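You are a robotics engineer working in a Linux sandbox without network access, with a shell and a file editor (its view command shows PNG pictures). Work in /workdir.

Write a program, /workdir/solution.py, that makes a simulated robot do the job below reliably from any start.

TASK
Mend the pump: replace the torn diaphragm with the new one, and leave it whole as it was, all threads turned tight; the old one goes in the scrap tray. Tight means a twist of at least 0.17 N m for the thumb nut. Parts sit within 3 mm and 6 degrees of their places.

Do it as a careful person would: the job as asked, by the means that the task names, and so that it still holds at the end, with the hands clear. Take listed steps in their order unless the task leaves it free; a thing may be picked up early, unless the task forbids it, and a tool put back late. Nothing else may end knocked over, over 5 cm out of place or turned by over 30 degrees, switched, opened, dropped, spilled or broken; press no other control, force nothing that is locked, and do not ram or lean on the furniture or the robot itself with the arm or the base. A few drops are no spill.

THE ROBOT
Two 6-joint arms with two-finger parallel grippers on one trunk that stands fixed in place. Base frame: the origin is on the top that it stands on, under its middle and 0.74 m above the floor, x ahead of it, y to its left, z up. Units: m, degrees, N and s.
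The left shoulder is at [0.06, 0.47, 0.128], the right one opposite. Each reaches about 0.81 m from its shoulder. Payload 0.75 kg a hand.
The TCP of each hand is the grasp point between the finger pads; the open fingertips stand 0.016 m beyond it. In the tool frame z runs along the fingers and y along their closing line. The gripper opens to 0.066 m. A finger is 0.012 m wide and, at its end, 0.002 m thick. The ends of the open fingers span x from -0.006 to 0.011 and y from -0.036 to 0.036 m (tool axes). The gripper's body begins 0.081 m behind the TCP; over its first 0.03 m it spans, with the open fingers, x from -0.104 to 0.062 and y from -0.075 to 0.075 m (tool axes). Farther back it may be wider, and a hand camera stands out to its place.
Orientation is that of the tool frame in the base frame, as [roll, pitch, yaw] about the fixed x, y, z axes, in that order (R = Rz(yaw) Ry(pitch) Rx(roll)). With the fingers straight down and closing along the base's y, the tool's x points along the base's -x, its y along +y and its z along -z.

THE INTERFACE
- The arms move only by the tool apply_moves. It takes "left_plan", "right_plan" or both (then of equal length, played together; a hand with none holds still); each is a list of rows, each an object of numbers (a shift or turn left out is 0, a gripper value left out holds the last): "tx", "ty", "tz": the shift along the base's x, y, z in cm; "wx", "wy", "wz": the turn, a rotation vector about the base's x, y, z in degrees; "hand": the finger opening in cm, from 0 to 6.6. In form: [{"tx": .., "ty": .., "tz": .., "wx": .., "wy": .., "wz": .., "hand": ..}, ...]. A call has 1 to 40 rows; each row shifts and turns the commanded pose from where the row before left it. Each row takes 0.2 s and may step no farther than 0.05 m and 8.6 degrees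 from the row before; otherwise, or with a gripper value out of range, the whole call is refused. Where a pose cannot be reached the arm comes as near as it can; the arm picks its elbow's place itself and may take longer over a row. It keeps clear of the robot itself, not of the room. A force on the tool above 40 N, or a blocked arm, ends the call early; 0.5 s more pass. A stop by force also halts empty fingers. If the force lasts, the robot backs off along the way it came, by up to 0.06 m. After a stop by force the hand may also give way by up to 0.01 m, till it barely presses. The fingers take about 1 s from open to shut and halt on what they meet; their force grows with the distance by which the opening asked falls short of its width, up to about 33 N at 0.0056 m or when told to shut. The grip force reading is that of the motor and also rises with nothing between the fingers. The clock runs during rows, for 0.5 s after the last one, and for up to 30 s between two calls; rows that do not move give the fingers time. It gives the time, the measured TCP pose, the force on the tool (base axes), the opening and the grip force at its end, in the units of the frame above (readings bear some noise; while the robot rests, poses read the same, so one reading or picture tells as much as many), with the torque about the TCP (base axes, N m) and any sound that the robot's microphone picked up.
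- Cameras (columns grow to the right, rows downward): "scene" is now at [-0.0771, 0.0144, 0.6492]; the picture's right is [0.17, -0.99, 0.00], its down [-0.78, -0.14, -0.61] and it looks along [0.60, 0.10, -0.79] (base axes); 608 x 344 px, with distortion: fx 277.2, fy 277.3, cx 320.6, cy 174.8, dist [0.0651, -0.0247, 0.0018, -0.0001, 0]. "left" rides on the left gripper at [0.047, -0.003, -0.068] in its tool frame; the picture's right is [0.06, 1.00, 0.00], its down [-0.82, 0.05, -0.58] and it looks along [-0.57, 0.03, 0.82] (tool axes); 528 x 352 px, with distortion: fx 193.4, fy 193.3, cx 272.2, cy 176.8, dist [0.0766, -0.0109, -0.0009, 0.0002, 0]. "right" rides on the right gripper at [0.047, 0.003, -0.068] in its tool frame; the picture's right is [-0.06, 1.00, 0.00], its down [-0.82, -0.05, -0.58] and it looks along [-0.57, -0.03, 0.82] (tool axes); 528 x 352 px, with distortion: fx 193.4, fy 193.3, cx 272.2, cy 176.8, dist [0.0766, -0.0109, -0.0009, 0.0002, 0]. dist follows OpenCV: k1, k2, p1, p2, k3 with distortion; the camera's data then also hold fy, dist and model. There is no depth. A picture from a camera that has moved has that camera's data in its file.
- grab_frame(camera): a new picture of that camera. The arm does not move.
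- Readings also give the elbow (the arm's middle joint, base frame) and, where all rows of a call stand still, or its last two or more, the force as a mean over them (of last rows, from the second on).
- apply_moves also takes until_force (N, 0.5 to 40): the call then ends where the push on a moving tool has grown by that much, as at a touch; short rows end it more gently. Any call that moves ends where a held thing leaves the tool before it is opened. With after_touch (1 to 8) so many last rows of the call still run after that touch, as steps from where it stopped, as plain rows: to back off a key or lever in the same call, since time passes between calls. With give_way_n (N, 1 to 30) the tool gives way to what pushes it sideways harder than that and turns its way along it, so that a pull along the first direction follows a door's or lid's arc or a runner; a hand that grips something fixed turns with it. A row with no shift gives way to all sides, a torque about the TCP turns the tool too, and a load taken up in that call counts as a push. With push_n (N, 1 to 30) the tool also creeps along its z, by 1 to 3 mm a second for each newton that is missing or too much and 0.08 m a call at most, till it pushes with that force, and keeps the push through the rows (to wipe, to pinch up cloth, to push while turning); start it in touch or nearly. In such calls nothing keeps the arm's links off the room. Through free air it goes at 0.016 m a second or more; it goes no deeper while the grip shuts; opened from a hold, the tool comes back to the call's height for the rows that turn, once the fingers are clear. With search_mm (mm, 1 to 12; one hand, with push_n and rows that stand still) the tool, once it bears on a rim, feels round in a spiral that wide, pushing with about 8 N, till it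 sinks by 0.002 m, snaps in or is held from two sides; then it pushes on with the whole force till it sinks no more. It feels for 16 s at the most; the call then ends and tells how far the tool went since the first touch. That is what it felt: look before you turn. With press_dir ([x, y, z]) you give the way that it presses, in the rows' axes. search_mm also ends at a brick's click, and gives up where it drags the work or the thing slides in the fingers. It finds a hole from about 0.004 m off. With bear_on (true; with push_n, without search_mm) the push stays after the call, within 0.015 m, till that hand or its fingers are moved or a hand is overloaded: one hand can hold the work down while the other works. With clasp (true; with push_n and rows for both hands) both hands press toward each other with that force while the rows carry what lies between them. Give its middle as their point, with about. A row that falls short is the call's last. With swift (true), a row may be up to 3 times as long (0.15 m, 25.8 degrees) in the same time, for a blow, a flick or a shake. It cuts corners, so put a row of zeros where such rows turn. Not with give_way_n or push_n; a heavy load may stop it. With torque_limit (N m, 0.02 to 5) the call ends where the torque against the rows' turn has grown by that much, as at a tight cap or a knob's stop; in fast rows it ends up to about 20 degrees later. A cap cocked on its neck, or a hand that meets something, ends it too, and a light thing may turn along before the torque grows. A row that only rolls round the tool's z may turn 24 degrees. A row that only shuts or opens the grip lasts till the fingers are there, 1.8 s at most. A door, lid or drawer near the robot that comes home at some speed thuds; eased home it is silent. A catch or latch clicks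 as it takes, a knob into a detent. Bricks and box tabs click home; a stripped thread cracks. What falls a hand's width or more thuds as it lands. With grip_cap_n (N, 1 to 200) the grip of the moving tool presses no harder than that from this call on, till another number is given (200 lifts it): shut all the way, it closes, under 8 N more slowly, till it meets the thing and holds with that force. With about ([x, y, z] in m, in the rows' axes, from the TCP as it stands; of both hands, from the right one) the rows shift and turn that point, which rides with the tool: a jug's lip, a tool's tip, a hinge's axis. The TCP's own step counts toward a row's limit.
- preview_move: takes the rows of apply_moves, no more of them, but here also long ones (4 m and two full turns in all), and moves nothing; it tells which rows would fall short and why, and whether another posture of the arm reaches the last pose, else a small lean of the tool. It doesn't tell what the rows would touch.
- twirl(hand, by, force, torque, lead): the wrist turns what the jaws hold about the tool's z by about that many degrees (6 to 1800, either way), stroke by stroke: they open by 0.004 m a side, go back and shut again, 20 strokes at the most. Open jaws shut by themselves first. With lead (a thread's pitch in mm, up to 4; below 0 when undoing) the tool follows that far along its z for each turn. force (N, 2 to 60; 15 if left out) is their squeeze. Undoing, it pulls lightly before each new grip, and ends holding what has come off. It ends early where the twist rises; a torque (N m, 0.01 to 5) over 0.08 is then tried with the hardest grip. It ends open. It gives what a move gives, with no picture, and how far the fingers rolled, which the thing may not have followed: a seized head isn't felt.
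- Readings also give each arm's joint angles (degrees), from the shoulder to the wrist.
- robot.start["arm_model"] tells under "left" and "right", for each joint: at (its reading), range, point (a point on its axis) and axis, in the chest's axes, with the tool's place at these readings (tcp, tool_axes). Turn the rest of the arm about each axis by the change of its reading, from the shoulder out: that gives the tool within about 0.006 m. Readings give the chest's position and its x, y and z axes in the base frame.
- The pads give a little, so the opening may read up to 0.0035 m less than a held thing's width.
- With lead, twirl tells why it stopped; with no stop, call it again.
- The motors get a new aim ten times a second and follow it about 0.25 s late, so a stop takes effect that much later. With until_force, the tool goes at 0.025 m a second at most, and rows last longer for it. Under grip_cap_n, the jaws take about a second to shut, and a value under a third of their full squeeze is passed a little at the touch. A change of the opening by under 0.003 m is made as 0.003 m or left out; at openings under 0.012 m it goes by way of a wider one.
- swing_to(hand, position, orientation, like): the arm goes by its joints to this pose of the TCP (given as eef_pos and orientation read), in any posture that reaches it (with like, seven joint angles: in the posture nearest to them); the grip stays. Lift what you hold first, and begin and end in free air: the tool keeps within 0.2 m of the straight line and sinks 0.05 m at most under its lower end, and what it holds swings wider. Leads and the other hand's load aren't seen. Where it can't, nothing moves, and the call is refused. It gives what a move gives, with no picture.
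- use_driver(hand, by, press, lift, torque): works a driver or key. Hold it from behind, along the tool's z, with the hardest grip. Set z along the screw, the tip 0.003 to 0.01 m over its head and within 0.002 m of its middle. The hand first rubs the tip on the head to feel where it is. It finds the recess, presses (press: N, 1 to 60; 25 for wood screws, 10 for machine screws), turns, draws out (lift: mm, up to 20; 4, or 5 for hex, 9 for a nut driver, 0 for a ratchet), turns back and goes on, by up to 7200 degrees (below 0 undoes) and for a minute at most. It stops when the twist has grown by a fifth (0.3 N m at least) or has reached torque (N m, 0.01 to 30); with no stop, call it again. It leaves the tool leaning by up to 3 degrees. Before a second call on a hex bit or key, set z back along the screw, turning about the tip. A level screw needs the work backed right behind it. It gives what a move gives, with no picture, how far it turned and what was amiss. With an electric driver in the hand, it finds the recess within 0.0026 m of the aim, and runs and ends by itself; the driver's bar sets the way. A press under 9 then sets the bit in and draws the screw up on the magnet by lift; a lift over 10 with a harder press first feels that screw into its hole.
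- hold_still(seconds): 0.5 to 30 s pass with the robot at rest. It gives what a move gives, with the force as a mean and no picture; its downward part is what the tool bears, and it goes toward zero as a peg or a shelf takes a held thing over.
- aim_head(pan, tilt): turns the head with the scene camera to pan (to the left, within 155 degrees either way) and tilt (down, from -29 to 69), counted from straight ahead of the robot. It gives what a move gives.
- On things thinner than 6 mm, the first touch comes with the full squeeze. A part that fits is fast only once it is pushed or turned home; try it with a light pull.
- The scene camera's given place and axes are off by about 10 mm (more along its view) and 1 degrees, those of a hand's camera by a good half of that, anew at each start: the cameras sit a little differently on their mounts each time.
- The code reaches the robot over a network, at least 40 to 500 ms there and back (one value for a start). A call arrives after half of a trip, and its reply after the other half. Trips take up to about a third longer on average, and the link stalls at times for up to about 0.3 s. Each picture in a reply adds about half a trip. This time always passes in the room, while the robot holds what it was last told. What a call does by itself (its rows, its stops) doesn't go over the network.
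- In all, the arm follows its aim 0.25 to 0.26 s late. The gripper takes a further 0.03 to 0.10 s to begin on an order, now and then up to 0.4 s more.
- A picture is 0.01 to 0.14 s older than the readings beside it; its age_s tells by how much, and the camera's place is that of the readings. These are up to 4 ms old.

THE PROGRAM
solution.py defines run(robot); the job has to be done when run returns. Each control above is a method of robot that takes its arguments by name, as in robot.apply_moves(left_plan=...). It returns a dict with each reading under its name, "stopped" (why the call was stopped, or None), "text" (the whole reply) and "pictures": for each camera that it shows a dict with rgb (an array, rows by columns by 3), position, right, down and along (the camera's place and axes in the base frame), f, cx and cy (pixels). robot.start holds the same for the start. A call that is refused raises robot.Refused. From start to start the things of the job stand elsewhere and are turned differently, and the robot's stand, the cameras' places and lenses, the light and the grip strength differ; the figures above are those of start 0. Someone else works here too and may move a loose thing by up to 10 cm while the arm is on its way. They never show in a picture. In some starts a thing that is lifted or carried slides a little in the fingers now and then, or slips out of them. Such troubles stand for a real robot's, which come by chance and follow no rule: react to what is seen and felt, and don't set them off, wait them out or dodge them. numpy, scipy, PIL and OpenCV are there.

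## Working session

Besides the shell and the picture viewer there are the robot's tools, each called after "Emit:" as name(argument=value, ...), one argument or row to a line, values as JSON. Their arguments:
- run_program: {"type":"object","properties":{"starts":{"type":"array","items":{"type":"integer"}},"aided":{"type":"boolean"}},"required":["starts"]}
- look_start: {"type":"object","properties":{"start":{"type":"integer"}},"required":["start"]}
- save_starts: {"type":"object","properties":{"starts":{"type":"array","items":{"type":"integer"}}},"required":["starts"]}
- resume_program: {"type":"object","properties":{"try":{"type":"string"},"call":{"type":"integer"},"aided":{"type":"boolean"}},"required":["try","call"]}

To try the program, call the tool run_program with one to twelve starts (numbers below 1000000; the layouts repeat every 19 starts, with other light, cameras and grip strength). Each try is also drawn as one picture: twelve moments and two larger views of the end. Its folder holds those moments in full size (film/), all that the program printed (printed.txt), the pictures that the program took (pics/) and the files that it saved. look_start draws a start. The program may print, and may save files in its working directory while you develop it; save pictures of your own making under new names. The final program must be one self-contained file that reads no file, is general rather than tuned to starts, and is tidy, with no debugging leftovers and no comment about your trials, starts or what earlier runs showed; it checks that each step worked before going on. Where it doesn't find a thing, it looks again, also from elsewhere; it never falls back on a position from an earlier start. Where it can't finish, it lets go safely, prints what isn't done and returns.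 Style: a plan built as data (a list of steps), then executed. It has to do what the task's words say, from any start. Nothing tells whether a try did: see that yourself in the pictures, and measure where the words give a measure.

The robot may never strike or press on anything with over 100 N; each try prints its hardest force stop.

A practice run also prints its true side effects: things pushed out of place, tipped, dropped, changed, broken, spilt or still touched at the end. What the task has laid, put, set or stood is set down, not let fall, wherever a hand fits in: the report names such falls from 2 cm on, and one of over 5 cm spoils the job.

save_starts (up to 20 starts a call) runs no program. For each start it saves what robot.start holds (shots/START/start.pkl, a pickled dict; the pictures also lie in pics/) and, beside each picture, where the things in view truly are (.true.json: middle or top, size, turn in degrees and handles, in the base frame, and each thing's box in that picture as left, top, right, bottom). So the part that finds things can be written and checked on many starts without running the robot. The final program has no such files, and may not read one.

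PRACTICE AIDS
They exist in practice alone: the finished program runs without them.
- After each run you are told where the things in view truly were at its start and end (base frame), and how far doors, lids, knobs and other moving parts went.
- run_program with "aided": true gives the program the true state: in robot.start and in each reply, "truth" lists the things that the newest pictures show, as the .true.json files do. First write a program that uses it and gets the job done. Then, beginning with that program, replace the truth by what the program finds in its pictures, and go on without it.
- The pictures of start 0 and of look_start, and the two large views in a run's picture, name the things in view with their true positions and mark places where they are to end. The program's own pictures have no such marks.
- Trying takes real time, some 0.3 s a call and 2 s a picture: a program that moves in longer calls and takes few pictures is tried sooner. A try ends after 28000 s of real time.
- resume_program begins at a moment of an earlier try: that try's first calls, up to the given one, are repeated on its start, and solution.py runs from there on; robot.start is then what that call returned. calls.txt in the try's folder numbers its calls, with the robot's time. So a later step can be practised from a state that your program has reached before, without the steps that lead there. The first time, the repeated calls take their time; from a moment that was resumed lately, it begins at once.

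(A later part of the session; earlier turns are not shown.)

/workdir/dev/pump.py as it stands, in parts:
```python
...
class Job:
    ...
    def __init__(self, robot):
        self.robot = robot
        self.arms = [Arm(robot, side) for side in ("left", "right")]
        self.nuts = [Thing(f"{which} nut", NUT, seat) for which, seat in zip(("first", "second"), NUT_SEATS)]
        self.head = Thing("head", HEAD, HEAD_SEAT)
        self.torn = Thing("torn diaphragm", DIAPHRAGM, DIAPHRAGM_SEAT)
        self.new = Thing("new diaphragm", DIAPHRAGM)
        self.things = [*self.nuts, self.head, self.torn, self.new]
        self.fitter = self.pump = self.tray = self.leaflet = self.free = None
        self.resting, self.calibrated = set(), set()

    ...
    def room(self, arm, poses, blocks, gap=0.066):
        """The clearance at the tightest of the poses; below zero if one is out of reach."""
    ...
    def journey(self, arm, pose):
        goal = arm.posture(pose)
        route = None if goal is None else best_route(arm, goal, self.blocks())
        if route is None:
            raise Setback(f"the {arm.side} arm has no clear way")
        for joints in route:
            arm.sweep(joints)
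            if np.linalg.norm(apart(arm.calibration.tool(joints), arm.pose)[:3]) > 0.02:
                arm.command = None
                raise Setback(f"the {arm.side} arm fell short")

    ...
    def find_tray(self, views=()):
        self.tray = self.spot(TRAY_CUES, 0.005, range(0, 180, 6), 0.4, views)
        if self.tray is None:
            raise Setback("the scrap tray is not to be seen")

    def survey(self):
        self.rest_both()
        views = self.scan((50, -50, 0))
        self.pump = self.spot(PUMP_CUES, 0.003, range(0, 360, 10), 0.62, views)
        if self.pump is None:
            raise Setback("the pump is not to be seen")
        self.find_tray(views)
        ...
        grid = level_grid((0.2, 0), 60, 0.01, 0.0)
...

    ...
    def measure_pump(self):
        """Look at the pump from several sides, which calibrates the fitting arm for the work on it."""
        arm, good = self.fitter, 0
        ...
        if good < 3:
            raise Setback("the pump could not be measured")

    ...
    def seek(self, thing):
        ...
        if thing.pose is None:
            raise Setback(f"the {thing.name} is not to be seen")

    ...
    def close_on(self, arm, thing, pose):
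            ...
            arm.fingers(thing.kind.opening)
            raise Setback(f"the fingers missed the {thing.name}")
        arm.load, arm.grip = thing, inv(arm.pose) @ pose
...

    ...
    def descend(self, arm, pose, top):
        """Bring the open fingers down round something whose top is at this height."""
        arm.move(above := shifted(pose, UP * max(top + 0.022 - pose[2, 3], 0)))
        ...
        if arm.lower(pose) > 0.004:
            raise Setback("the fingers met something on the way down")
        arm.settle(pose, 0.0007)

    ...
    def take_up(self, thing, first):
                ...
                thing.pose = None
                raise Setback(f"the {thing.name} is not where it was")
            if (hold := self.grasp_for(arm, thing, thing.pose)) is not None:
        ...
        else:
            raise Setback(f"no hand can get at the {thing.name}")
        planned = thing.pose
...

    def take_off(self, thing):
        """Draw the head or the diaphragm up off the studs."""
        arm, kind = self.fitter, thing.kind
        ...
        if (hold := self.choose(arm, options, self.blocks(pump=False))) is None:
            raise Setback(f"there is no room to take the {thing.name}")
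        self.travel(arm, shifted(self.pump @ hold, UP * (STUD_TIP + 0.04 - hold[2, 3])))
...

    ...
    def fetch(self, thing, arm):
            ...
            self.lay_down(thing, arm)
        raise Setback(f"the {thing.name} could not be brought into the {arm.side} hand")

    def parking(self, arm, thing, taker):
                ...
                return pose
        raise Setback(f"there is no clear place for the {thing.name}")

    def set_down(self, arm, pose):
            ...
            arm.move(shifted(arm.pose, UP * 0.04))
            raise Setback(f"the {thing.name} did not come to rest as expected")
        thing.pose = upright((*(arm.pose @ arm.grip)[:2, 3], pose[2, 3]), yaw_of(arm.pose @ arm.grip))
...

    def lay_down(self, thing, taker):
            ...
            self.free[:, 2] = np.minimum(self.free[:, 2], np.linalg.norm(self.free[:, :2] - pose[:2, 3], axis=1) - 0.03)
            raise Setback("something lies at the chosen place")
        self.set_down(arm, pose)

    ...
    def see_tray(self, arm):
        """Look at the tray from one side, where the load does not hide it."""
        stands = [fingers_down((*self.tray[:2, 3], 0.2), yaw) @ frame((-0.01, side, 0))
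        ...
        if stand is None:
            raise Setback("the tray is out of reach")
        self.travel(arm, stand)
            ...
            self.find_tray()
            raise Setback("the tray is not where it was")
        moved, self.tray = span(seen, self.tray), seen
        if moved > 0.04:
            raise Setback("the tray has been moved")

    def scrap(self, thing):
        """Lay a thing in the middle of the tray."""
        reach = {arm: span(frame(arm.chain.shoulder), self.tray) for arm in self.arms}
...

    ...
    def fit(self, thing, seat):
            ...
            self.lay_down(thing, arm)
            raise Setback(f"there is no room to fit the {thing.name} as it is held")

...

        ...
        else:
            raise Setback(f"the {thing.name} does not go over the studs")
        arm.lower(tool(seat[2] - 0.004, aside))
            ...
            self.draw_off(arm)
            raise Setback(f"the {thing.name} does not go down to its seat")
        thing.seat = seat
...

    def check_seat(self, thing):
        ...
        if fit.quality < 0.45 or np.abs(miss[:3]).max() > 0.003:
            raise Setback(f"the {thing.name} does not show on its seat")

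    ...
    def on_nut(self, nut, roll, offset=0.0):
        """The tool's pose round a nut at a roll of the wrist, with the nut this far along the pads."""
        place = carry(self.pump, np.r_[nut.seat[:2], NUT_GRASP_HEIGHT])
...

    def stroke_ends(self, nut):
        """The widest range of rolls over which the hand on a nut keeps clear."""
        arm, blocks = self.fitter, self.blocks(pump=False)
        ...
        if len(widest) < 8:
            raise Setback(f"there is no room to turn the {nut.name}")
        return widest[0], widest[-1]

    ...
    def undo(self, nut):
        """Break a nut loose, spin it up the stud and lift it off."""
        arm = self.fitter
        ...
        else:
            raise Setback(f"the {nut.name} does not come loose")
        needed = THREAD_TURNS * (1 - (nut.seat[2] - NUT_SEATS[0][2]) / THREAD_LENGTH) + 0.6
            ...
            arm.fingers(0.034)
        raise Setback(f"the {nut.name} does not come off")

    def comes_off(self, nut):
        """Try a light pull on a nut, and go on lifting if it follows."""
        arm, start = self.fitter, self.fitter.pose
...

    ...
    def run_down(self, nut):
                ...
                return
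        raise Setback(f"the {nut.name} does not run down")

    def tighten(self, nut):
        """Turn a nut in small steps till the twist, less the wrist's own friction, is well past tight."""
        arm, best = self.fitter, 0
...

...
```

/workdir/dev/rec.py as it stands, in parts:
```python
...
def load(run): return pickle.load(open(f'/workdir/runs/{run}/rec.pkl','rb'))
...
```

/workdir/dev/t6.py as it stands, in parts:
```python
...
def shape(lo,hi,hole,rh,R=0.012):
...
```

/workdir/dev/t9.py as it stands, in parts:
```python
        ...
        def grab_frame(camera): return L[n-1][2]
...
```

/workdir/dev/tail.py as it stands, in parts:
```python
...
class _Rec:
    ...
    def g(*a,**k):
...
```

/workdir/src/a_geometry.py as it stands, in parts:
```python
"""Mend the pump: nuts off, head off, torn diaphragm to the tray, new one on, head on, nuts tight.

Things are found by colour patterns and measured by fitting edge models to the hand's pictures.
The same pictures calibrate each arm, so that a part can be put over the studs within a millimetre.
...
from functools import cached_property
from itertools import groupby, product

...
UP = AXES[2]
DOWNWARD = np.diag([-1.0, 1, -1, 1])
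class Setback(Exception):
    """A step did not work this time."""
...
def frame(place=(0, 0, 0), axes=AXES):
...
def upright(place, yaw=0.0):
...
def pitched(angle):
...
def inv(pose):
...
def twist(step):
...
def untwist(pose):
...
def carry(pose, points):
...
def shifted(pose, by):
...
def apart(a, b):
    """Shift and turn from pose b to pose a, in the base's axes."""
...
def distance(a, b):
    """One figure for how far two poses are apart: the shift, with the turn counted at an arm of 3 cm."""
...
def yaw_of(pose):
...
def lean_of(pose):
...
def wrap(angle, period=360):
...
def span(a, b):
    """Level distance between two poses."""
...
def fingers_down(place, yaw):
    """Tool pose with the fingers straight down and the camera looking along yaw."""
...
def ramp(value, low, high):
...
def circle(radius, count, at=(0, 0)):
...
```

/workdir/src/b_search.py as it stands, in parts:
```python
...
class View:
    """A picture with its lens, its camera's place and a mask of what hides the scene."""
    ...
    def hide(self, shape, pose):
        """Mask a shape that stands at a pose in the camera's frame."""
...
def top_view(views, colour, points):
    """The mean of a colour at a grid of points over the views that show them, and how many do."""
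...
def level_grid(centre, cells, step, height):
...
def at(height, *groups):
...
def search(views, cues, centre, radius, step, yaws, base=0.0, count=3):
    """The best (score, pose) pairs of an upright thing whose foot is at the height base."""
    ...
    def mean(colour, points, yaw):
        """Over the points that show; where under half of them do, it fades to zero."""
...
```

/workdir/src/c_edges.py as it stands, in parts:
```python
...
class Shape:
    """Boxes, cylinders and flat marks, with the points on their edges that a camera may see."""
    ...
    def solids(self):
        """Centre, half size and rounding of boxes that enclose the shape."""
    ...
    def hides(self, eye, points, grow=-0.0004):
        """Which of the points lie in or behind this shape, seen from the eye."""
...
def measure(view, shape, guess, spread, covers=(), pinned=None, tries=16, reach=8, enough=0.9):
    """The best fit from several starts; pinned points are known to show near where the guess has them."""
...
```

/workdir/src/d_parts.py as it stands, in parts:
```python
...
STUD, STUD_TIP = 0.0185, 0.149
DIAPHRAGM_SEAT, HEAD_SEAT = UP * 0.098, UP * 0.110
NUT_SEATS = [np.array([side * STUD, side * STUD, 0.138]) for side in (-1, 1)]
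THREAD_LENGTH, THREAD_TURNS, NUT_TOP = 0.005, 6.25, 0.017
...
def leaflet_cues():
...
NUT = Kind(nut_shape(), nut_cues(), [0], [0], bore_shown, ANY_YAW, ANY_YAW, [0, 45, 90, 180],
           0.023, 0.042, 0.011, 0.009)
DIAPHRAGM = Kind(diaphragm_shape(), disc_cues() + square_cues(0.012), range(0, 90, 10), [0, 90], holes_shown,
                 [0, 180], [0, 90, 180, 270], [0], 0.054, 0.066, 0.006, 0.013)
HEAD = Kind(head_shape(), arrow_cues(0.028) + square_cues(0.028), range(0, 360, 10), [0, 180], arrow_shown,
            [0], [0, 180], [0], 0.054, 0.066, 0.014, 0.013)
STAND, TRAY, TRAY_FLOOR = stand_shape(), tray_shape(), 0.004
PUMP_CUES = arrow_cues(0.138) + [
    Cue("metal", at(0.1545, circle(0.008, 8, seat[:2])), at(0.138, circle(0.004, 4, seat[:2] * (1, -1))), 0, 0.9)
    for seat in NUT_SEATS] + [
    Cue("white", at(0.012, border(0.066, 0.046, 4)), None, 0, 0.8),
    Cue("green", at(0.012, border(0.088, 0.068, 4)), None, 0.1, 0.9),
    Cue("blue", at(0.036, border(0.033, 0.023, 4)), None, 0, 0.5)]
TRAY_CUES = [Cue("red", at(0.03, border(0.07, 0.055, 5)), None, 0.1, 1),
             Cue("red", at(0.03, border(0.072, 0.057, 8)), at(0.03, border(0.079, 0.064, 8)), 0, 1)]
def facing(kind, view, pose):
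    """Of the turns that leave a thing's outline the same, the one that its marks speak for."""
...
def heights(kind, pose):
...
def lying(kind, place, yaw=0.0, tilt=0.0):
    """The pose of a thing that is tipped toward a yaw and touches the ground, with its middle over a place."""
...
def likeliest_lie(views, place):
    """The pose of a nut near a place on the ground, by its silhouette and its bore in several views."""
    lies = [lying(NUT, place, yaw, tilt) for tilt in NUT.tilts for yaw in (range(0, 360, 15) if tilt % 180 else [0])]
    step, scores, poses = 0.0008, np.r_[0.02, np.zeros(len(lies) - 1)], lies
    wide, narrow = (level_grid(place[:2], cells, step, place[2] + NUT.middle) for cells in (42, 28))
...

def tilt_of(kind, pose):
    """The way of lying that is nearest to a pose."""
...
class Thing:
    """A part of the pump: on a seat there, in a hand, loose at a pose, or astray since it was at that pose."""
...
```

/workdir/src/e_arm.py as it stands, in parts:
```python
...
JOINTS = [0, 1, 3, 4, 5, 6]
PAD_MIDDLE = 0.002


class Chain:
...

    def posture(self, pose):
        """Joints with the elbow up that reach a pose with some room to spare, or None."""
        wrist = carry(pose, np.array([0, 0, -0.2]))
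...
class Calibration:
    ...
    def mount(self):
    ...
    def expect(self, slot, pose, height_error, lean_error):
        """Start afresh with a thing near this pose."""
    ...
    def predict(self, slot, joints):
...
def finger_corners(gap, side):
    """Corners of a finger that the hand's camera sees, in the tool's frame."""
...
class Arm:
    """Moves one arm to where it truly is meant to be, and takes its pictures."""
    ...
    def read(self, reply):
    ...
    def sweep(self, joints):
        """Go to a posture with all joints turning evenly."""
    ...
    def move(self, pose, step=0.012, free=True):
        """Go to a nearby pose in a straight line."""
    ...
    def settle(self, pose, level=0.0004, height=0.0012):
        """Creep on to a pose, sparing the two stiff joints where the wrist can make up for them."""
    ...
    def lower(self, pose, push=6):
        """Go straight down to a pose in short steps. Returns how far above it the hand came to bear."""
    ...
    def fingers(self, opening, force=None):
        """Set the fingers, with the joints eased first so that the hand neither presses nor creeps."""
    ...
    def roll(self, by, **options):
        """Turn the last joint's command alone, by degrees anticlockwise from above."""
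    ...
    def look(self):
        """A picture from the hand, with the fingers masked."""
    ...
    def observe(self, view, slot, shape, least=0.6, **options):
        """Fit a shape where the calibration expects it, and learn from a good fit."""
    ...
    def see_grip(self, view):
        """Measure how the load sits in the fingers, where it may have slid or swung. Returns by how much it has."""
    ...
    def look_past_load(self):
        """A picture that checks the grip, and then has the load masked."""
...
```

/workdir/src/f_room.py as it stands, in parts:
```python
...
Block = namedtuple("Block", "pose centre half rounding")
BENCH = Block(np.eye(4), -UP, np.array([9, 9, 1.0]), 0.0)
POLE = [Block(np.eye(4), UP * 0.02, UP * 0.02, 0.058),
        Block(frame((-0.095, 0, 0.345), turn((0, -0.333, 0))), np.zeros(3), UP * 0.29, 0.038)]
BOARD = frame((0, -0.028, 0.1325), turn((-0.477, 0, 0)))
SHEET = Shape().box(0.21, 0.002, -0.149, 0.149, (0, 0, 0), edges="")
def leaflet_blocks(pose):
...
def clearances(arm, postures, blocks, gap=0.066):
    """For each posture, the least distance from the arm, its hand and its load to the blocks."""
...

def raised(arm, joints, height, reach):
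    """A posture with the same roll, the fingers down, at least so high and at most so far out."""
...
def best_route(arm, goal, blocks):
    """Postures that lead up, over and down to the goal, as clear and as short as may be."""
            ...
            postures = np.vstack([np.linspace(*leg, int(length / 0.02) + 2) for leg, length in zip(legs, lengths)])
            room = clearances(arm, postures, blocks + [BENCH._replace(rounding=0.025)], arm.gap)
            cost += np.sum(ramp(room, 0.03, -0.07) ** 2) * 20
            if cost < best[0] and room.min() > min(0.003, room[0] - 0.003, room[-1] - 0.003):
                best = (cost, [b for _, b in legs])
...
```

```bash
cd /workdir; sed -i 's/np.r_\[0.02, np.zeros(len(lies) - 1)\]/np.r_[0.05, np.zeros(len(lies) - 1)]/' src/d_parts.py
cat > src/g_job.py <<'E'
# ---------------------------------------------------------------- the bench: getting about and finding things

class Bench:
    """What is known of the bench, and the means to get about on it and to learn more."""

    def __init__(self, robot):
        self.robot = robot
        self.arms = [Arm(robot, side) for side in ("left", "right")]
        self.nuts = [Thing(f"{which} nut", NUT, seat) for which, seat in zip(("first", "second"), NUT_SEATS)]
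        self.head = Thing("head", HEAD, HEAD_SEAT)
        self.torn = Thing("torn diaphragm", DIAPHRAGM, DIAPHRAGM_SEAT)
        self.new = Thing("new diaphragm", DIAPHRAGM, DIAPHRAGM_SEAT)
        self.new.place(laid=True, astray=True)
        self.things = [*self.nuts, self.head, self.torn, self.new]
        self.fitter = self.pump = self.tray = self.leaflet = self.free = None
        self.resting = set()

    def other(self, arm):
        return self.arms[arm is self.arms[0]]

    def holder(self, thing):
        return next((arm for arm in self.arms if arm.load is thing), None)

    def loose(self, but=None):
        return [thing for thing in self.things if thing.pose is not None and not thing.astray and thing is not but]

    def assembly(self):
        return Shape((STAND, np.zeros(3)), *((t.kind.shape, t.seat) for t in self.things if t.seat is not None))

    def blocks(self, but=None, pump=True):
        placed = [(t.kind.shape, t.pose) for t in self.loose(but)] + [(TRAY, self.tray)]
        placed += [(self.assembly(), self.pump)] * pump
        blocks = [Block(pose, *solid) for shape, pose in placed if pose is not None for solid in shape.solids()]
        return blocks + POLE + ([] if self.leaflet is None else leaflet_blocks(self.leaflet))

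    def travel(self, arm, pose):
        """Take one arm to a pose while the other rests."""
        self.rest(self.other(arm))
        self.resting.discard(arm)
        self.journey(arm, pose)

    def journey(self, arm, pose):
        goal = arm.posture(pose)
        route = None if goal is None else best_route(arm, goal, self.blocks())
        if route is None:
            raise Setback(f"the {arm.side} arm has no clear way")
        for joints in route:
            arm.sweep(joints)
            if np.linalg.norm(apart(arm.calibration.tool(joints), arm.pose)[:3]) > 0.02:
                arm.command = None
                raise Setback(f"the {arm.side} arm fell short")

    def rest(self, arm):
        if arm not in self.resting:
            self.journey(arm, fingers_down(arm.chain.shoulder * (1, 1, 0) + (0.24, 0, 0.335), 0))
            self.resting.add(arm)

    def rest_both(self):
        for arm in self.arms:
            self.rest(arm)

    # ---- looking from the head

    def scan(self, pans, tilt=62):
        views = []
        for pan in pans:
            self.robot.aim_head(pan=pan, tilt=tilt)
            views.append(View(self.robot.grab_frame(camera="scene")["pictures"]["scene"]))
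        return views

    def find_leaflet(self):
        views = [View(self.robot.start["pictures"]["scene"])] + self.scan((-130, -65, 0, 65, 130))
        score, pose = search(views, leaflet_cues(), (0.1, 0), 0.75, 0.01, range(0, 360, 4), count=1)[0]
        self.leaflet = pose if score > 0.52 else None

    def spot(self, cues, step, yaws, least, views=()):
        """Yields (pose, view) of likely finds, best first, from more and more turns of the head."""
        for pans, tilt in ((None, 0), ((0,), 62), ((45, -45), 55), ((90, -90), 66)):
            if pans:
                self.rest_both()
                views = self.scan(pans, tilt)
            hits = [(*hit, view) for view in views for hit in search([view], cues, (0.2, 0), 0.62, step, yaws)]
            yield from (hit[1:] for hit in sorted(hits, key=lambda hit: -hit[0]) if hit[0] > least)

    def find_tray(self, views=()):
        pose, _ = next(self.spot(TRAY_CUES, 0.005, range(0, 180, 6), 0.4, views), (None, None))
        if pose is None:
            raise Setback("the scrap tray is not to be seen")
        self.tray = pose

    def survey(self):
        """Find the pump and the tray, and note for each place how far the bare bench reaches round it."""
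        self.rest_both()
        views = self.scan((50, -50, 0))
        self.pump, _ = next(self.spot(PUMP_CUES, 0.003, range(0, 360, 10), 0.62, views), (None, None))
        if self.pump is None:
            raise Setback("the pump is not to be seen")
        self.find_tray(views)
        grid = level_grid((0.2, 0), 60, 0.01, 0.0)
        green = sum(top_view([view], "green", grid)[0] for view in views) > 0.5
        green = cv2.morphologyEx(green.astype(np.uint8), cv2.MORPH_CLOSE, np.ones((2, 2), np.uint8))
        self.free = np.c_[grid[..., :2].reshape(-1, 2), cv2.distanceTransform(green, cv2.DIST_L2, 5).ravel() * 0.01]
        self.fitter = min(self.arms, key=lambda arm: arm.reach_to(self.pump))

    # ---- looking at the pump from the hand

    def round_the_pump(self):
        """Yields the fitting hand's pictures of the pump from one side after another."""
        arm = self.fitter
        bearing = arm.chain.bearing(self.pump[:3, 3])
        for turned, back, height in ((0, 0.03, 0.25), (70, 0.03, 0.22), (140, 0.02, 0.2), (-60, 0.04, 0.2),
                                     (-130, 0.02, 0.2), (0, 0.05, 0.195), (35, 0.06, 0.23), (-30, 0.0, 0.22)):
            pose = fingers_down((*self.pump[:2, 3], height), bearing + turned) @ frame((back, 0, 0))
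            if room(arm, [pose], self.blocks()) > 0.012:
                self.travel(arm, pose)
                yield arm.look()

    def measure_pump(self):
        """Look at the pump from several sides, which calibrates the fitting arm for the work on it."""
        good = 0
        for view in self.round_the_pump():
            good += bool(self.see_pump(view, 0.65) if good else self.first_sight(view))
            if good == 6:
                break
        if good < 3:
            raise Setback("the pump could not be measured")

    def first_sight(self, view):
        """Find the pump in a hand's picture, and which way its arrow points."""
        arm, options = self.fitter, dict(pinned=at(0.15, circle(0.02, 2)), tries=40)
        score, pose = search([view], PUMP_CUES, self.pump[:2, 3], 0.07, 0.002, range(0, 360, 6), count=1)[0]
        arm.calibration.expect("pump", pose, 0.002, 0.004)
        fit = measure(view, self.assembly(), *arm.calibration.predict("pump", arm.joints), **options)
        if score < 0.4 or fit.quality < 0.65:
            return None
        arm.calibration.expect("pump", pose @ facing(HEAD, view, fit.pose @ frame(HEAD_SEAT)), 0.002, 0.004)
        return self.see_pump(view, 0.65, **options)

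    def see_pump(self, view, least=0.6, **options):
        fit = self.fitter.observe(view, "pump", self.assembly(), least, **options)
        self.pump = self.fitter.calibration.place("pump")
        return fit

    def see_seated(self, thing, view):
        """Whether a part shows at its home on the pump. If so it is noted there, a nut at the height seen."""
        self.see_pump(view)
        kind, play = thing.kind, THREAD_LENGTH / 2 * (thing.kind is NUT)
        seated = inv(view.place) @ self.pump @ frame(thing.home + UP * play)
        errors = [0.0007, 0.0007, 0.001 + play, 0.02, 0.02, 0.02]
        fit = measure(view, kind.shape, seated, np.diag(np.square(errors)))
        miss = untwist(inv(seated) @ fit.pose)
        if fit.quality < 0.55 or np.hypot(*miss[:2]) > 0.0025 or abs(miss[2]) > 0.003 + play:
            return False
        thing.place(seat=thing.home + UP * (play + np.clip(miss[2], -play, play)))
        return True

    def check_seat(self, thing):
        if not self.see_seated(thing, self.fitter.look()):
            thing.place(self.pump @ frame(thing.seat), astray=True)
            raise Setback(f"the {thing.name} does not show on its seat")

    # ---- looking for loose things

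    def may_be(self, thing, pose, view):
        """False for a find that is another thing, floats in the air, or lies behind the pump or the leaflet."""
        pump, eye, top = self.assembly(), view.place[:3, 3], pose[None, :3, 3] + UP * 0.015
        screens = [(pump, self.pump)] + ([] if self.leaflet is None else [(SHEET, self.leaflet @ BOARD)])
        if any(shape.hides(carry(inv(place), eye), carry(inv(place), top))[0] for shape, place in screens):
            return False
        spot = (inv(self.pump) @ pose)[:2, 3]
        floors = [centre[2] + half[2] for centre, half in pump.boxes if np.all(np.abs(spot) < half[:2])] or [0]
        rests = thing.kind is not NUT or np.abs(np.array(floors) - pose[2, 3]).min() < 0.003
        return rests and all(span(pose, t.pose) > 0.3 * (thing.kind.width + t.kind.width) for t in self.loose(thing))

    def see_loose(self, arm, thing, view, place):
        """Search a picture for a loose thing round a place, and measure it. True if it is there."""
        kind = thing.kind
        hits = search([view], kind.cues, place[:2, 3], 0.14, 0.0015, kind.yaws)
        for centre, half in self.assembly().boxes if kind is NUT and not thing.laid else ():
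            hits += search([view], kind.cues, self.pump[:2, 3], 0.09, 0.0015, kind.yaws, centre[2] + half[2])
        for score, pose in sorted(hits, key=lambda hit: span(hit[1], place) - hit[0]):
            if score > 0.45 and self.may_be(thing, pose, view):
                if kind is NUT and not thing.laid:
                    thing.views = thing.views[-3:] if span(pose, thing.pose) < 0.02 else []
                    pose = likeliest_lie(thing.views + [view], pose[:3, 3])
                arm.calibration.expect("loose", pose, *((0.002, 0.007) if thing.laid else (0.005, 0.08)))
                if self.track(arm, thing, view, pinned=at(kind.middle, circle(0.015, 2))):
                    return True
        return False

    def track(self, arm, thing, view, **options):
        """Measure a loose thing where the arm expects it, and which way round it lies."""
        fit = arm.observe(view, "loose", thing.kind.shape, **options)
        if fit:
            thing.pose, thing.astray = arm.calibration.place("loose") @ facing(thing.kind, view, fit.pose), False
            thing.views.append(view)
        return fit

    def see_again(self, arm, thing):
        """Look once more at a thing that this arm has just seen. True if it lies where and as it did."""
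        kind, before, view = thing.kind, thing.pose, arm.look()
        seen = thing.laid and self.track(arm, thing, view) or self.see_loose(arm, thing, view, before)
        turned = np.linalg.norm(thing.pose[:3, 2] - before[:3, 2])
        return bool(seen) and span(thing.pose, before) < 0.012 + kind.middle * turned and turned < 0.5

    def viewpoints(self, arm, place):
        """Yields clear tool poses, best first, from which the hand's camera sees a place."""
        options, blocks, pump = [], self.blocks(), self.assembly()
        patch = carry(inv(self.pump), at(0.015, circle(0.025, 6, place[:2, 3])))
        for yaw, (back, height) in product(range(0, 360, 30), ((0.055, 0.11), (0.01, 0.11), (0.09, 0.17),
                                                               (0.02, 0.17), (0.03, 0.22), (0.14, 0.22))):
            pose = fingers_down((*place[:2, 3], height), yaw) @ frame((back, 0, 0))
            if (posture := arm.posture(pose)) is not None:
                hidden = pump.hides((inv(self.pump) @ pose @ arm.calibration.mount())[:3, 3], patch, 0.003).mean()
                options.append((height + abs(back - height / 2) + 0.02 * abs(posture[5]) + 0.4 * hidden, pose))
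        return (pose for _, pose in sorted(options, key=lambda o: o[0]) if room(arm, [pose], blocks) > 0.02)

    def sight(self, arm, thing, place, sides=2):
        """Go and look round a place for a loose thing, from other sides if the first shows nothing."""
        tried = []
        for pose in self.viewpoints(arm, place):
            if all(pose[2, 3] > 0.15 and abs(wrap(yaw_of(pose) - yaw)) > 80 for yaw in tried):
                tried.append(yaw_of(pose))
                self.travel(arm, pose)
                if self.see_loose(arm, thing, arm.look(), place):
                    return True
                if len(tried) == sides:
                    break
        return False

    def guesses(self, thing):
        """Yields places to look at, each with a number of sides: the last one, the head's finds, and all round."""
        kind, tried = thing.kind, []
        if thing.pose is not None:
            yield thing.pose, 3
        for pose, view in self.spot(kind.cues, 0.0025, kind.yaws, 0.7):
            if len(tried) < 5 and self.may_be(thing, pose, view) and all(span(pose, t) > 0.05 for t in tried):
                tried.append(pose)
                yield pose, 2
        centre = (self.pump if thing.pose is None else thing.pose)[:2, 3]
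        for place in at(0, circle(0.17, 6, centre), circle(0.34, 10, centre)):
            yield frame(place), 1

    def find(self, thing):
        """Look for a thing that is astray: on the pump if it was lost over that, and then on the bench."""
        if not thing.astray:
            return
        if thing.pose is not None and span(thing.pose, self.pump) < 0.07 and thing.pose[2, 3] > 0.09:
            for view in islice(self.round_the_pump(), 3):
                if self.see_seated(thing, view) or self.see_loose(self.fitter, thing, view, thing.pose):
                    return
        for place, sides in self.guesses(thing):
            if self.sight(min(self.arms, key=lambda arm: arm.reach_to(place)), thing, place, sides):
                return
        thing.laid = False if thing.pose is not None else thing.laid
        raise Setback(f"the {thing.name} is not to be seen")


# ---------------------------------------------------------------- the job: taking, laying down and fitting

CARRY_FORCE, SPIN_FORCE, FULL_FORCE = 16, 10, 200
PITCHES, MOST_LEAN = (0, -22, 22, -32, 32, -40, 40), 41
PROBES = [(0, 0), (0, 0), *circle(0.0016, 6), *circle(0.003, 6)]
NUT_GRASP_HEIGHT, NUT_CLEARED = 0.160, 0.034
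TIGHT, AIMED_TWIST = 0.2, 0.25


def grasp(kind, pose, yaw, pitch=0.0):
    """The tool's pose on a thing that lies at a pose, with the fingertips off the ground."""
    middle = pose @ frame(UP * kind.middle) @ pitched(-tilt_of(kind, pose))
    tool = middle @ upright(UP * 0, yaw) @ pitched(pitch) @ fingers_down((PAD_MIDDLE, 0, kind.depth), 0)
    tips = np.vstack([finger_corners(kind.opening, side)[:2] for side in (-1, 1)])
    return shifted(tool, UP * max(heights(kind, pose).min() + 0.003 - carry(tool, tips)[:, 2].min(), 0))


def covered(view, colour, place, cells):
    """The share of the ground round a place that shows in a picture and is not of a colour."""
    layer, shown = top_view([view], colour, level_grid(place[:2, 3], cells, 0.004, 0.003))
    return np.mean((layer < 0.2) & (shown > 0))


class Job(Bench):
    """The actions that the plan is made of. Each goes on from wherever things are, so it can be tried again."""

    def descend(self, arm, pose, top):
        """Bring the open fingers down round something whose top is at this height."""
        arm.move(above := shifted(pose, UP * max(top + 0.022 - pose[2, 3], 0)))
        arm.settle(above, 0.0008, 0.002)
        short = arm.lower(pose)
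        if short > 0.007:
            raise Setback("the fingers met something on the way down")
        arm.settle(shifted(pose, UP * short * (short > 0.002)), 0.0007)

    def shut_on(self, arm, thing, pose, force=CARRY_FORCE):
        arm.fingers(0, force)
        if abs(arm.gap - thing.kind.width) > 0.004:
            arm.fingers(thing.kind.opening)
            thing.place(pose, astray=True)
            raise Setback(f"the fingers missed the {thing.name}")

    def let_go(self, arm, rise):
        thing, arm.load = arm.load, None
        arm.fingers(thing.kind.opening)
        arm.move(shifted(arm.pose, UP * rise))

    def seating(self, thing, grip):
        """The pose on the pump, if any, to which the fitting arm can bring a thing that it holds so."""
        places = [upright(thing.home, yaw) for yaw in thing.kind.same]
        return choose(self.fitter, [(self.pump @ place @ inv(grip), 0, place) for place in places],
                      self.blocks(but=thing, pump=False), thing.kind.opening)

    def grasps(self, arm, thing, pose):
        """Options for taking a thing: best with the fingers down or, if it is tipped, half way to its axis."""
        kind, options = thing.kind, []
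        for yaw in kind.grasps:
            unfit = arm is self.fitter and kind is not NUT and self.seating(
                thing, inv(grasp(kind, np.eye(4), yaw))) is None
            for pitch in PITCHES:
                tool = grasp(kind, pose, yaw, pitch)
                lean = max(abs(pitch), lean_of(inv(pose) @ tool @ DOWNWARD))
                if abs(tool[:3, 1] @ pose[:3, 2]) < 0.1:
                    options.append((tool, 0.001 * lean + 0.05 * unfit, tool))
        return options

    def take_up(self, thing, first):
        """Pick a loose thing up, with the first arm if it can."""
        kind, seen = thing.kind, False
        reach = {arm: arm.reach_to(thing.pose) for arm in self.arms}
        for arm in sorted(self.arms, key=lambda arm: reach[arm] - 0.15 * (arm is first and reach[arm] < 0.54)):
            if reach[arm] < 0.68 and self.sight(arm, thing, thing.pose):
                seen = True
                tool = choose(arm, self.grasps(arm, thing, thing.pose), self.blocks(but=thing), kind.opening, 0.002)
                if tool is not None:
                    break
        else:
            thing.astray = not seen
            raise Setback(f"no hand can get at the {thing.name}" if seen else f"the {thing.name} is not where it was")
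        self.travel(arm, shifted(tool, UP * 0.045))
        arm.fingers(kind.opening)
        if not self.see_again(arm, thing):
            raise Setback(f"the {thing.name} does not lie as it did")
        tool = min((tool for tool, _, _ in self.grasps(arm, thing, thing.pose)),
                   key=lambda tool: np.linalg.norm(apart(tool, arm.pose)[3:]))
        self.descend(arm, tool, heights(kind, thing.pose).max())
        if not self.see_again(arm, thing) or span(tool, min(
                (other for other, _, _ in self.grasps(arm, thing, thing.pose)), key=lambda o: distance(o, tool))) > 0.005:
            thing.laid = False
            raise Setback(f"the {thing.name} does not lie between the fingers")
        self.shut_on(arm, thing, thing.pose)
        arm.hold(thing, thing.pose)
        arm.move(shifted(arm.pose, UP * 0.04))
        arm.see_grip(arm.look())

    def take_off(self, thing):
        """Draw the head or the diaphragm up off the studs."""
        arm, kind = self.fitter, thing.kind
        holds = [grasp(kind, frame(thing.seat), yaw) for yaw in kind.grasps]
        hold = choose(arm, [(self.pump @ hold, 0, hold) for hold in holds], self.blocks(pump=False))
        if hold is None:
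            raise Setback(f"there is no room to take the {thing.name}")
        self.travel(arm, shifted(self.pump @ hold, UP * (STUD_TIP + 0.04 - hold[2, 3])))
        arm.fingers(kind.opening)
        self.see_pump(arm.look())
        self.descend(arm, self.pump @ hold, STUD_TIP)
        self.see_pump(arm.look())
        self.shut_on(arm, thing, self.pump @ frame(thing.seat))
        arm.hold(thing, self.pump @ frame(thing.seat))
        self.draw_off(arm)

    def draw_off(self, arm):
        arm.move(shifted(arm.pose, UP * (STUD_TIP + 0.018 - (arm.pose @ arm.grip)[2, 3])), 0.004, free=False)
        arm.see_grip(arm.look())

    def take(self, thing, first):
        """Get a thing into a hand from wherever it is. Returns that arm."""
        self.find(thing)
        if thing.seat is not None:
            (self.undo if thing.kind is NUT else self.take_off)(thing)
        elif not self.holder(thing):
            self.take_up(thing, first)
        return self.holder(thing)

    def fetch(self, thing, arm):
        """Get a thing squarely into this arm's fingers, by way of the bench if it needs both arms or righting."""
        for _ in range(6):
            if self.take(thing, arm) is arm and arm.holds_square:
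                return
            self.lay_down(self.holder(thing), arm)
        raise Setback(f"the {thing.name} could not be brought into the {arm.side} hand")

    def clear_places(self, arm, taker):
        """Places on the bare bench that both arms reach, the handiest first."""
        places, bare = self.free[:, :2], self.free[:, 2]
        for other in (self.tray, self.pump, *(thing.pose for thing in self.loose())):
            bare = np.minimum(bare, np.linalg.norm(places - other[:2, 3], axis=1) - 0.045)
        reach = {a: np.linalg.norm(places - a.chain.shoulder[:2], axis=1) for a in self.arms}
        farther = np.maximum(reach[arm], reach[taker])
        cost = np.linalg.norm(places - arm.pose[:2, 3], axis=1) * 0.5 + 4 * np.maximum(0.09 - bare, 0)
        cost += 3 * np.maximum(farther - 0.47, 0) + np.maximum(0.1 - places[:, 0], 0)
        cost += 0.15 * ramp(reach[self.other(arm)], 0.66, 0.56) * (taker is arm)
        usable = np.flatnonzero((bare > 0.045) & (farther < 0.575) & (reach[arm] > 0.24))
        return at(0, places[usable[cost[usable].argsort()]])

    def parking(self, arm, taker):
        """A pose for the load on the bench, as near to upright as the hand can bring it, that suits the taker too."""
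        thing, kind, blocks = arm.load, arm.load.kind, self.blocks()
        tilts = [tilt + more for tilt in kind.tilts for more in (0, 6, 12, 18)]
        tilt = next((t for t in tilts if lean_of(pitched(t) @ inv(arm.grip) @ DOWNWARD) < MOST_LEAN), 0)
        for place in self.clear_places(arm, taker)[:400:3]:
            options = [(lying(kind, place, yaw, tilt) @ inv(arm.grip), 0, yaw) for yaw in range(0, 360, 30)]
            while (yaw := choose(arm, options, blocks, least=0.012)) is not None:
                grasps = self.grasps(taker, thing, lying(kind, place, yaw, tilt_of(kind, pitched(tilt))))
                ideal = min(handicap for _, handicap, _ in grasps)
                if choose(taker, [g for g in grasps if g[1] < ideal + 0.009], blocks, least=0.012) is not None:
                    return lying(kind, place, yaw, tilt)
                options = [option for option in options if option[2] != yaw]
        raise Setback(f"there is no clear place for the {thing.name}")

    def set_down(self, arm, pose):
        """Lower the load from just above a pose till it bears, let go, and see how it lies."""
        thing = arm.load
        arm.move(shifted(pose, UP * 0.012) @ inv(arm.grip))
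        depth = 0.012 - arm.lower(shifted(pose, UP * -0.012) @ inv(arm.grip))
        if abs(depth) > (0.009 if arm.grip_seen else 0.02):
            raise Setback(f"the {thing.name} did not come to rest as expected")
        thing.place(frame((*(arm.pose @ arm.grip)[:2, 3], pose[2, 3]), pose[:3, :3]), laid=lean_of(pose) < 1,
                    astray=True)
        self.let_go(arm, 0.05)
        arm.calibration.expect("loose", thing.pose, 0.002, 0.005)
        self.see_again(arm, thing)
        thing.laid = not thing.astray and lean_of(thing.pose) < 10
        if thing.astray:
            raise Setback(f"the {thing.name} does not show where it was laid")

    def lay_down(self, arm, taker):
        """Lay an arm's load at a clear place on the bench."""
        pose = self.parking(arm, taker)
        self.travel(arm, shifted(pose, UP * 0.045) @ inv(arm.grip))
        if covered(arm.look_past_load(), "green", pose, 8) > 0.08:
            self.free[:, 2] = np.minimum(self.free[:, 2], np.linalg.norm(self.free[:, :2] - pose[:2, 3], axis=1) - 0.03)
            raise Setback("something lies at the chosen place")
        if lean_of(pose @ inv(arm.grip) @ DOWNWARD) > MOST_LEAN + 4:
            raise Setback(f"the {arm.load.name} has swung in the fingers")
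        self.set_down(arm, pose)

    def lay_aside(self, thing):
        """Take a part off the pump and lay it upright on the bench."""
        for _ in range(6):
            self.lay_down(self.take(thing, self.fitter), self.fitter)
            if thing.laid:
                return
        raise Setback(f"the {thing.name} could not be laid upright")

    def see_tray(self, arm):
        """Look at the tray from one side, where the load does not hide it."""
        stands = [fingers_down((*self.tray[:2, 3], 0.2), yaw) @ frame((-0.01, side, 0))
                  for yaw, side in product(range(0, 360, 30), (-0.16, 0.16))]
        stand = choose(arm, [(pose, 0.1 * span(pose, arm.pose), pose) for pose in stands], self.blocks())
        if stand is None:
            raise Setback("the tray is out of reach")
        self.travel(arm, stand)
        score, seen = search([arm.look_past_load()], TRAY_CUES, self.tray[:2, 3], 0.13, 0.002, range(0, 180, 3))[0]
        if score < 0.55:
            self.find_tray()
            raise Setback("the tray is not where it was")
        moved, self.tray = span(seen, self.tray), seen
        if moved > 0.04:
            raise Setback("the tray has been moved")

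    def scrap(self, thing):
        """Lay a thing in the middle of the tray."""
        nearest = min(self.arms, key=lambda arm: arm.reach_to(self.tray))
        arm = self.fitter if self.fitter.reach_to(self.tray) < 0.54 else nearest
        self.fetch(thing, arm)
        self.see_tray(arm)
        places = [self.tray @ upright((x, 0, TRAY_FLOOR), yaw) for x in (0, -0.015, 0.015) for yaw in (0, 90, 180, 270)]
        pose = choose(arm, [(p @ inv(arm.grip), span(p, self.tray) * 0.5, p) for p in places], self.blocks())
        if pose is None:
            raise Setback("the tray is out of reach")
        self.travel(arm, shifted(pose, UP * 0.05) @ inv(arm.grip))
        if covered(arm.look_past_load(), "red", pose, 11) > 0.05:
            raise Setback("the tray is not under the hand")
        self.set_down(arm, pose)
        view = thing.views[-1]
        view.hide(thing.kind.shape, inv(view.place) @ thing.pose)
        if not thing.laid or covered(view, "red", thing.pose, 10) > 0.1:
            raise Setback(f"the {thing.name} does not lie in the tray")

    def fit(self, thing):
        """Put a part over the studs and carry it down to its seat, a nut to the start of its thread."""
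        self.find(thing)
        if thing.seat is not None:
            return
        arm, seat = self.fitter, thing.home + UP * THREAD_LENGTH * (thing.kind is NUT)
        self.fetch(thing, arm)
        if (place := self.seating(thing, arm.grip)) is None:
            self.lay_down(arm, arm)
            raise Setback(f"there is no room to fit the {thing.name} as it is held")

        def tool(height, aside=(0, 0)):
            return self.pump @ shifted(place, (*aside, height - place[2, 3])) @ inv(arm.grip)

        self.travel(arm, tool(STUD_TIP + 0.02))
        for aside in PROBES:
            self.line_up(lambda: tool(STUD_TIP + 0.004, aside))
            if arm.lower(tool(STUD_TIP - 0.006, aside)) < 0.0035:
                break
            arm.move(tool(STUD_TIP + 0.004, aside), 0.004, free=False)
        else:
            raise Setback(f"the {thing.name} does not go over the studs")
        arm.lower(tool(seat[2] - 0.004, aside))
        arm.see_grip(arm.look())
        if (inv(self.pump) @ arm.pose @ arm.grip)[2, 3] > seat[2] + 0.003:
            raise Setback(f"the {thing.name} does not go down to its seat")
        thing.place(seat=seat)
        self.let_go(arm, STUD_TIP + 0.04 - arm.pose[2, 3])
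        self.check_seat(thing)

    def line_up(self, aim):
        """Bring the load over the studs, by pictures that show both."""
        arm = self.fitter
        for _ in range(3):
            view = arm.look()
            slid = arm.see_grip(view)
            if not arm.holds_square:
                raise Setback(f"the {arm.load.name} does not sit well in the fingers")
            self.see_pump(view, 0.7)
            near = np.linalg.norm(apart(aim(), arm.pose)[:3]) < 0.003
            if not near:
                arm.move(aim(), 0.005)
            arm.settle(aim())
            if near and slid < 0.0008:
                return

    # ---- the nuts

    def on_nut(self, nut, roll, offset=0.0):
        """The tool's pose round a nut at a roll of the wrist, with the nut this far along the pads."""
        place = carry(self.pump, np.r_[nut.home[:2], NUT_GRASP_HEIGHT])
        yaw = self.fitter.chain.bearing(place) + roll - yaw_of(self.pump)
        return frame(place, self.pump[:3, :3]) @ fingers_down((0, 0, 0), yaw) @ frame((-offset, 0, 0))

    def stroke_ends(self, nut):
        """The widest range of rolls over which the hand on a nut keeps clear."""
        blocks = self.blocks(pump=False)
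        runs = groupby(range(-140, 141, 10), lambda r: room(self.fitter, [self.on_nut(nut, r)], blocks, 0.035) > 0.004)
        widest = max((list(rolls) for clear, rolls in runs if clear), key=len, default=[])
        if len(widest) < 8:
            raise Setback(f"there is no room to turn the {nut.name}")
        return widest[0], widest[-1]

    def grip_nut(self, nut, roll, force, offset=0.0):
        """Take hold of a nut on its stud at a roll of the wrist."""
        arm = self.fitter
        if span(arm.pose, self.on_nut(nut, roll)) > 0.008 or arm.pose[2, 3] > NUT_GRASP_HEIGHT + 0.01:
            self.travel(arm, shifted(self.on_nut(nut, roll, offset), UP * 0.03))
            arm.fingers(NUT.opening)
            self.see_pump(arm.look())
            self.descend(arm, self.on_nut(nut, roll, offset), nut.seat[2] + NUT_TOP)
        else:
            arm.roll(roll - arm.rolled)
            arm.settle(self.on_nut(nut, arm.rolled, offset), 0.0006, 0.0018)
        self.shut_on(arm, nut, self.pump @ frame(nut.seat), force)

    def undo(self, nut):
        """Break a nut loose, spin it up the stud and lift it off."""
        arm = self.fitter
        low, high = self.stroke_ends(nut)
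        self.grip_nut(nut, (low + high) / 2 - 20, FULL_FORCE, PAD_MIDDLE)
        for _ in range(4):
            arm.roll(10)
        if abs(arm.twist()) > 0.13:
            raise Setback(f"the {nut.name} does not come loose")
        turns, risen = (high - low) / 360, (nut.seat[2] - nut.home[2]) / THREAD_LENGTH * THREAD_TURNS
        for _ in range(int(2 * THREAD_TURNS / turns)):
            arm.fingers(NUT_CLEARED)
            self.grip_nut(nut, low, CARRY_FORCE)
            arm.roll(high - low)
            risen += turns
            nut.seat = nut.home + UP * THREAD_LENGTH * min(risen / THREAD_TURNS, 1)
            if risen > THREAD_TURNS + 0.6 and self.comes_off(nut):
                return
        raise Setback(f"the {nut.name} does not come off")

    def comes_off(self, nut):
        """Try a light pull on a nut, and go on lifting if it follows."""
        arm, start = self.fitter, self.fitter.pose
        arm.move(shifted(start, UP * 0.005), 0.002, free=False)
        risen = arm.pose[2, 3] - start[2, 3]
        if risen > 0.0025:
            arm.hold(nut, self.pump @ frame(nut.seat + UP * risen))
            self.draw_off(arm)
        return risen > 0.0025

    def run_down(self, nut):
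        """Spin a nut down, with a light push, till it bears on the head; where it binds sooner, back it off."""
        self.fit(nut)
        arm = self.fitter
        low, high = self.stroke_ends(nut)
        for left in reversed(range(int((THREAD_TURNS + 4) * 360 / (high - low)))):
            self.grip_nut(nut, high, SPIN_FORCE)
            arm.move(shifted(arm.pose, UP * -0.0015), free=False)
            free = arm.roll(low - high, torque_limit=0.07)
            arm.fingers(NUT_CLEARED)
            if not (free and left):
                self.check_seat(nut)
                if nut.seat[2] < nut.home[2] + 0.002:
                    return
            if not free:
                self.grip_nut(nut, low, CARRY_FORCE)
                arm.roll((high - low) / 2)
                arm.fingers(NUT_CLEARED)
        raise Setback(f"the {nut.name} does not run down")

    def tighten(self, nut):
        """Turn a nut in small steps till the twist, less the wrist's own friction, is well past tight."""
        if nut.seat is None:
            self.run_down(nut)
        arm, best = self.fitter, 0
        low, high = self.stroke_ends(nut)
        self.grip_nut(nut, (low + high) / 2 + 30, FULL_FORCE, PAD_MIDDLE)
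        for _ in range(24):
            arm.roll(-np.clip((AIMED_TWIST - best) * 10, 0.8, 2.5))
            best = max(best, arm.twist() - WRIST_FRICTION)
            if best > AIMED_TWIST:
                break
        arm.fingers(NUT.opening)
        if best < TIGHT:
            self.run_down(nut)
            raise Setback(f"the {nut.name} is not tight yet")
        arm.move(shifted(arm.pose, UP * 0.035))
        self.check_seat(nut)

    # ---- when something goes wrong

    def recover(self):
        """Take the hands straight up out of contact, opening those that hold nothing."""
        for arm in self.arms:
            if arm not in self.resting and self.pump is not None:
                if not arm.load:
                    arm.fingers(DIAPHRAGM.opening if arm.gap > 0.045 else NUT.opening)
                on_pump = span(arm.pose, self.pump) < 0.05 and arm.pose[2, 3] > 0.1
                rise = (STUD_TIP + 0.04 if on_pump else 0.065) - arm.pose[2, 3]
                if rise > 0:
                    arm.move(shifted(arm.pose, UP * rise), 0.004, free=False)

    def empty_hands(self):
        for arm in self.arms:
            if arm.load:
                self.lay_down(arm, arm)


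E
cat > src/h_plan.py <<'E'
# ---------------------------------------------------------------- the plan

Step = namedtuple("Step", "words action arguments", defaults=[()])
ATTEMPTS = 9


def make_plan(job):
    first, second = job.nuts
    return [
        Step("find the leaflet, to keep clear of it", job.find_leaflet),
        Step("find the pump and the tray", job.survey),
        Step("measure the pump", job.measure_pump),
        Step("find the new diaphragm", job.find, [job.new]),
        Step("take the first nut off", job.lay_aside, [first]),
        Step("take the second nut off", job.lay_aside, [second]),
        Step("take the head off", job.lay_aside, [job.head]),
        Step("put the torn diaphragm in the scrap tray", job.scrap, [job.torn]),
        Step("fit the new diaphragm", job.fit, [job.new]),
        Step("put the head back", job.fit, [job.head]),
        Step("put the first nut on and run it down", job.run_down, [first]),
        Step("put the second nut on and run it down", job.run_down, [second]),
        Step("tighten the first nut", job.tighten, [first]),
        Step("tighten the second nut", job.tighten, [second]),
        Step("take the hands clear", job.rest_both),
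    ]


def carry_out(job, step, troubled=False):
    """Do a step, going at it again after each setback. True if it worked."""
    for _ in range(ATTEMPTS):
        try:
            if troubled:
                job.recover()
            step.action(*step.arguments)
            return True
        except (Setback, job.robot.Refused, np.linalg.LinAlgError) as trouble:
            print(f"{step.words}: {trouble}")
            troubled = True
    return False


def run(robot):
    job = Job(robot)
    plan = make_plan(job)
    for index, step in enumerate(plan):
        if not carry_out(job, step):
            for last in (Step("set down what is held", job.empty_hands), plan[-1]):
                carry_out(job, last, troubled=True)
            print("Not done:", "; ".join(left.words for left in plan[index:]))
            return
    print("The pump is mended.")
E
python - <<'E'
def sub(f,a,b,n=1):
    s=open(f).read(); assert s.count(a)==n,(f,a,s.count(a)); open(f,'w').write(s.replace(a,b))
sub('src/a_geometry.py','groupby, product','groupby, islice, product')
sub('src/e_arm.py','PAD_MIDDLE = 0.002\n','PAD_MIDDLE, WRIST_FRICTION = 0.002, 0.035\n')
sub('src/e_arm.py','''    def posture(self, pose):
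        joints = self.chain.posture(pose)''','''    def reach_to(self, pose):
        return span(frame(self.chain.shoulder), pose)

    def posture(self, pose):
        joints = self.chain.posture(pose)''')
sub('src/f_room.py','''def raised(''','''def room(arm, poses, blocks, gap=0.066):
    """The clearance at the tightest of some tool poses; below zero if one is out of reach."""
    postures = [arm.posture(pose) for pose in poses]
    return -1 if any(joints is None for joints in postures) else clearances(arm, postures, blocks, gap).min()


def choose(arm, options, blocks, gap=0.066, least=0.004):
    """Of (tool pose, handicap, value) options, the value whose pose has most room, straight down to it."""
    best = (-np.inf, None)
    for pose, handicap, value in sorted(options, key=lambda option: option[1]):
        if 0.03 - handicap > best[0] and (posture := arm.posture(pose)) is not None:
            clear = room(arm, [shifted(pose, UP * height) for height in (0, 0.02, 0.045)], blocks, gap)
            merit = min(clear, 0.03) - handicap - 0.002 * abs(posture[5]) - 0.001 * abs(posture[5] - arm.joints[5])
            if clear > least and merit > best[0]:
                best = (merit, value)
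    return best[1]


def raised(''')
sub('src/f_room.py','''            room = clearances(arm, postures, blocks + [BENCH._replace(rounding=0.025)], arm.gap)
            cost += np.sum(ramp(room, 0.03, -0.07) ** 2) * 20
            if cost < best[0] and room.min() > min(0.003, room[0] - 0.003, room[-1] - 0.003):''','''            clear = clearances(arm, postures, blocks + [BENCH], arm.gap)
            cost += np.sum(ramp(clear, 0.03, -0.07) ** 2) * 20
            if cost < best[0] and clear.min() > min(0.003, clear[0] - 0.003, clear[-1] - 0.003):''')
sub('src/f_room.py','np.array([9, 9, 1.0]), 0.0)','np.array([9, 9, 1.0]), 0.025)')
E
```

```text
(no output)
```

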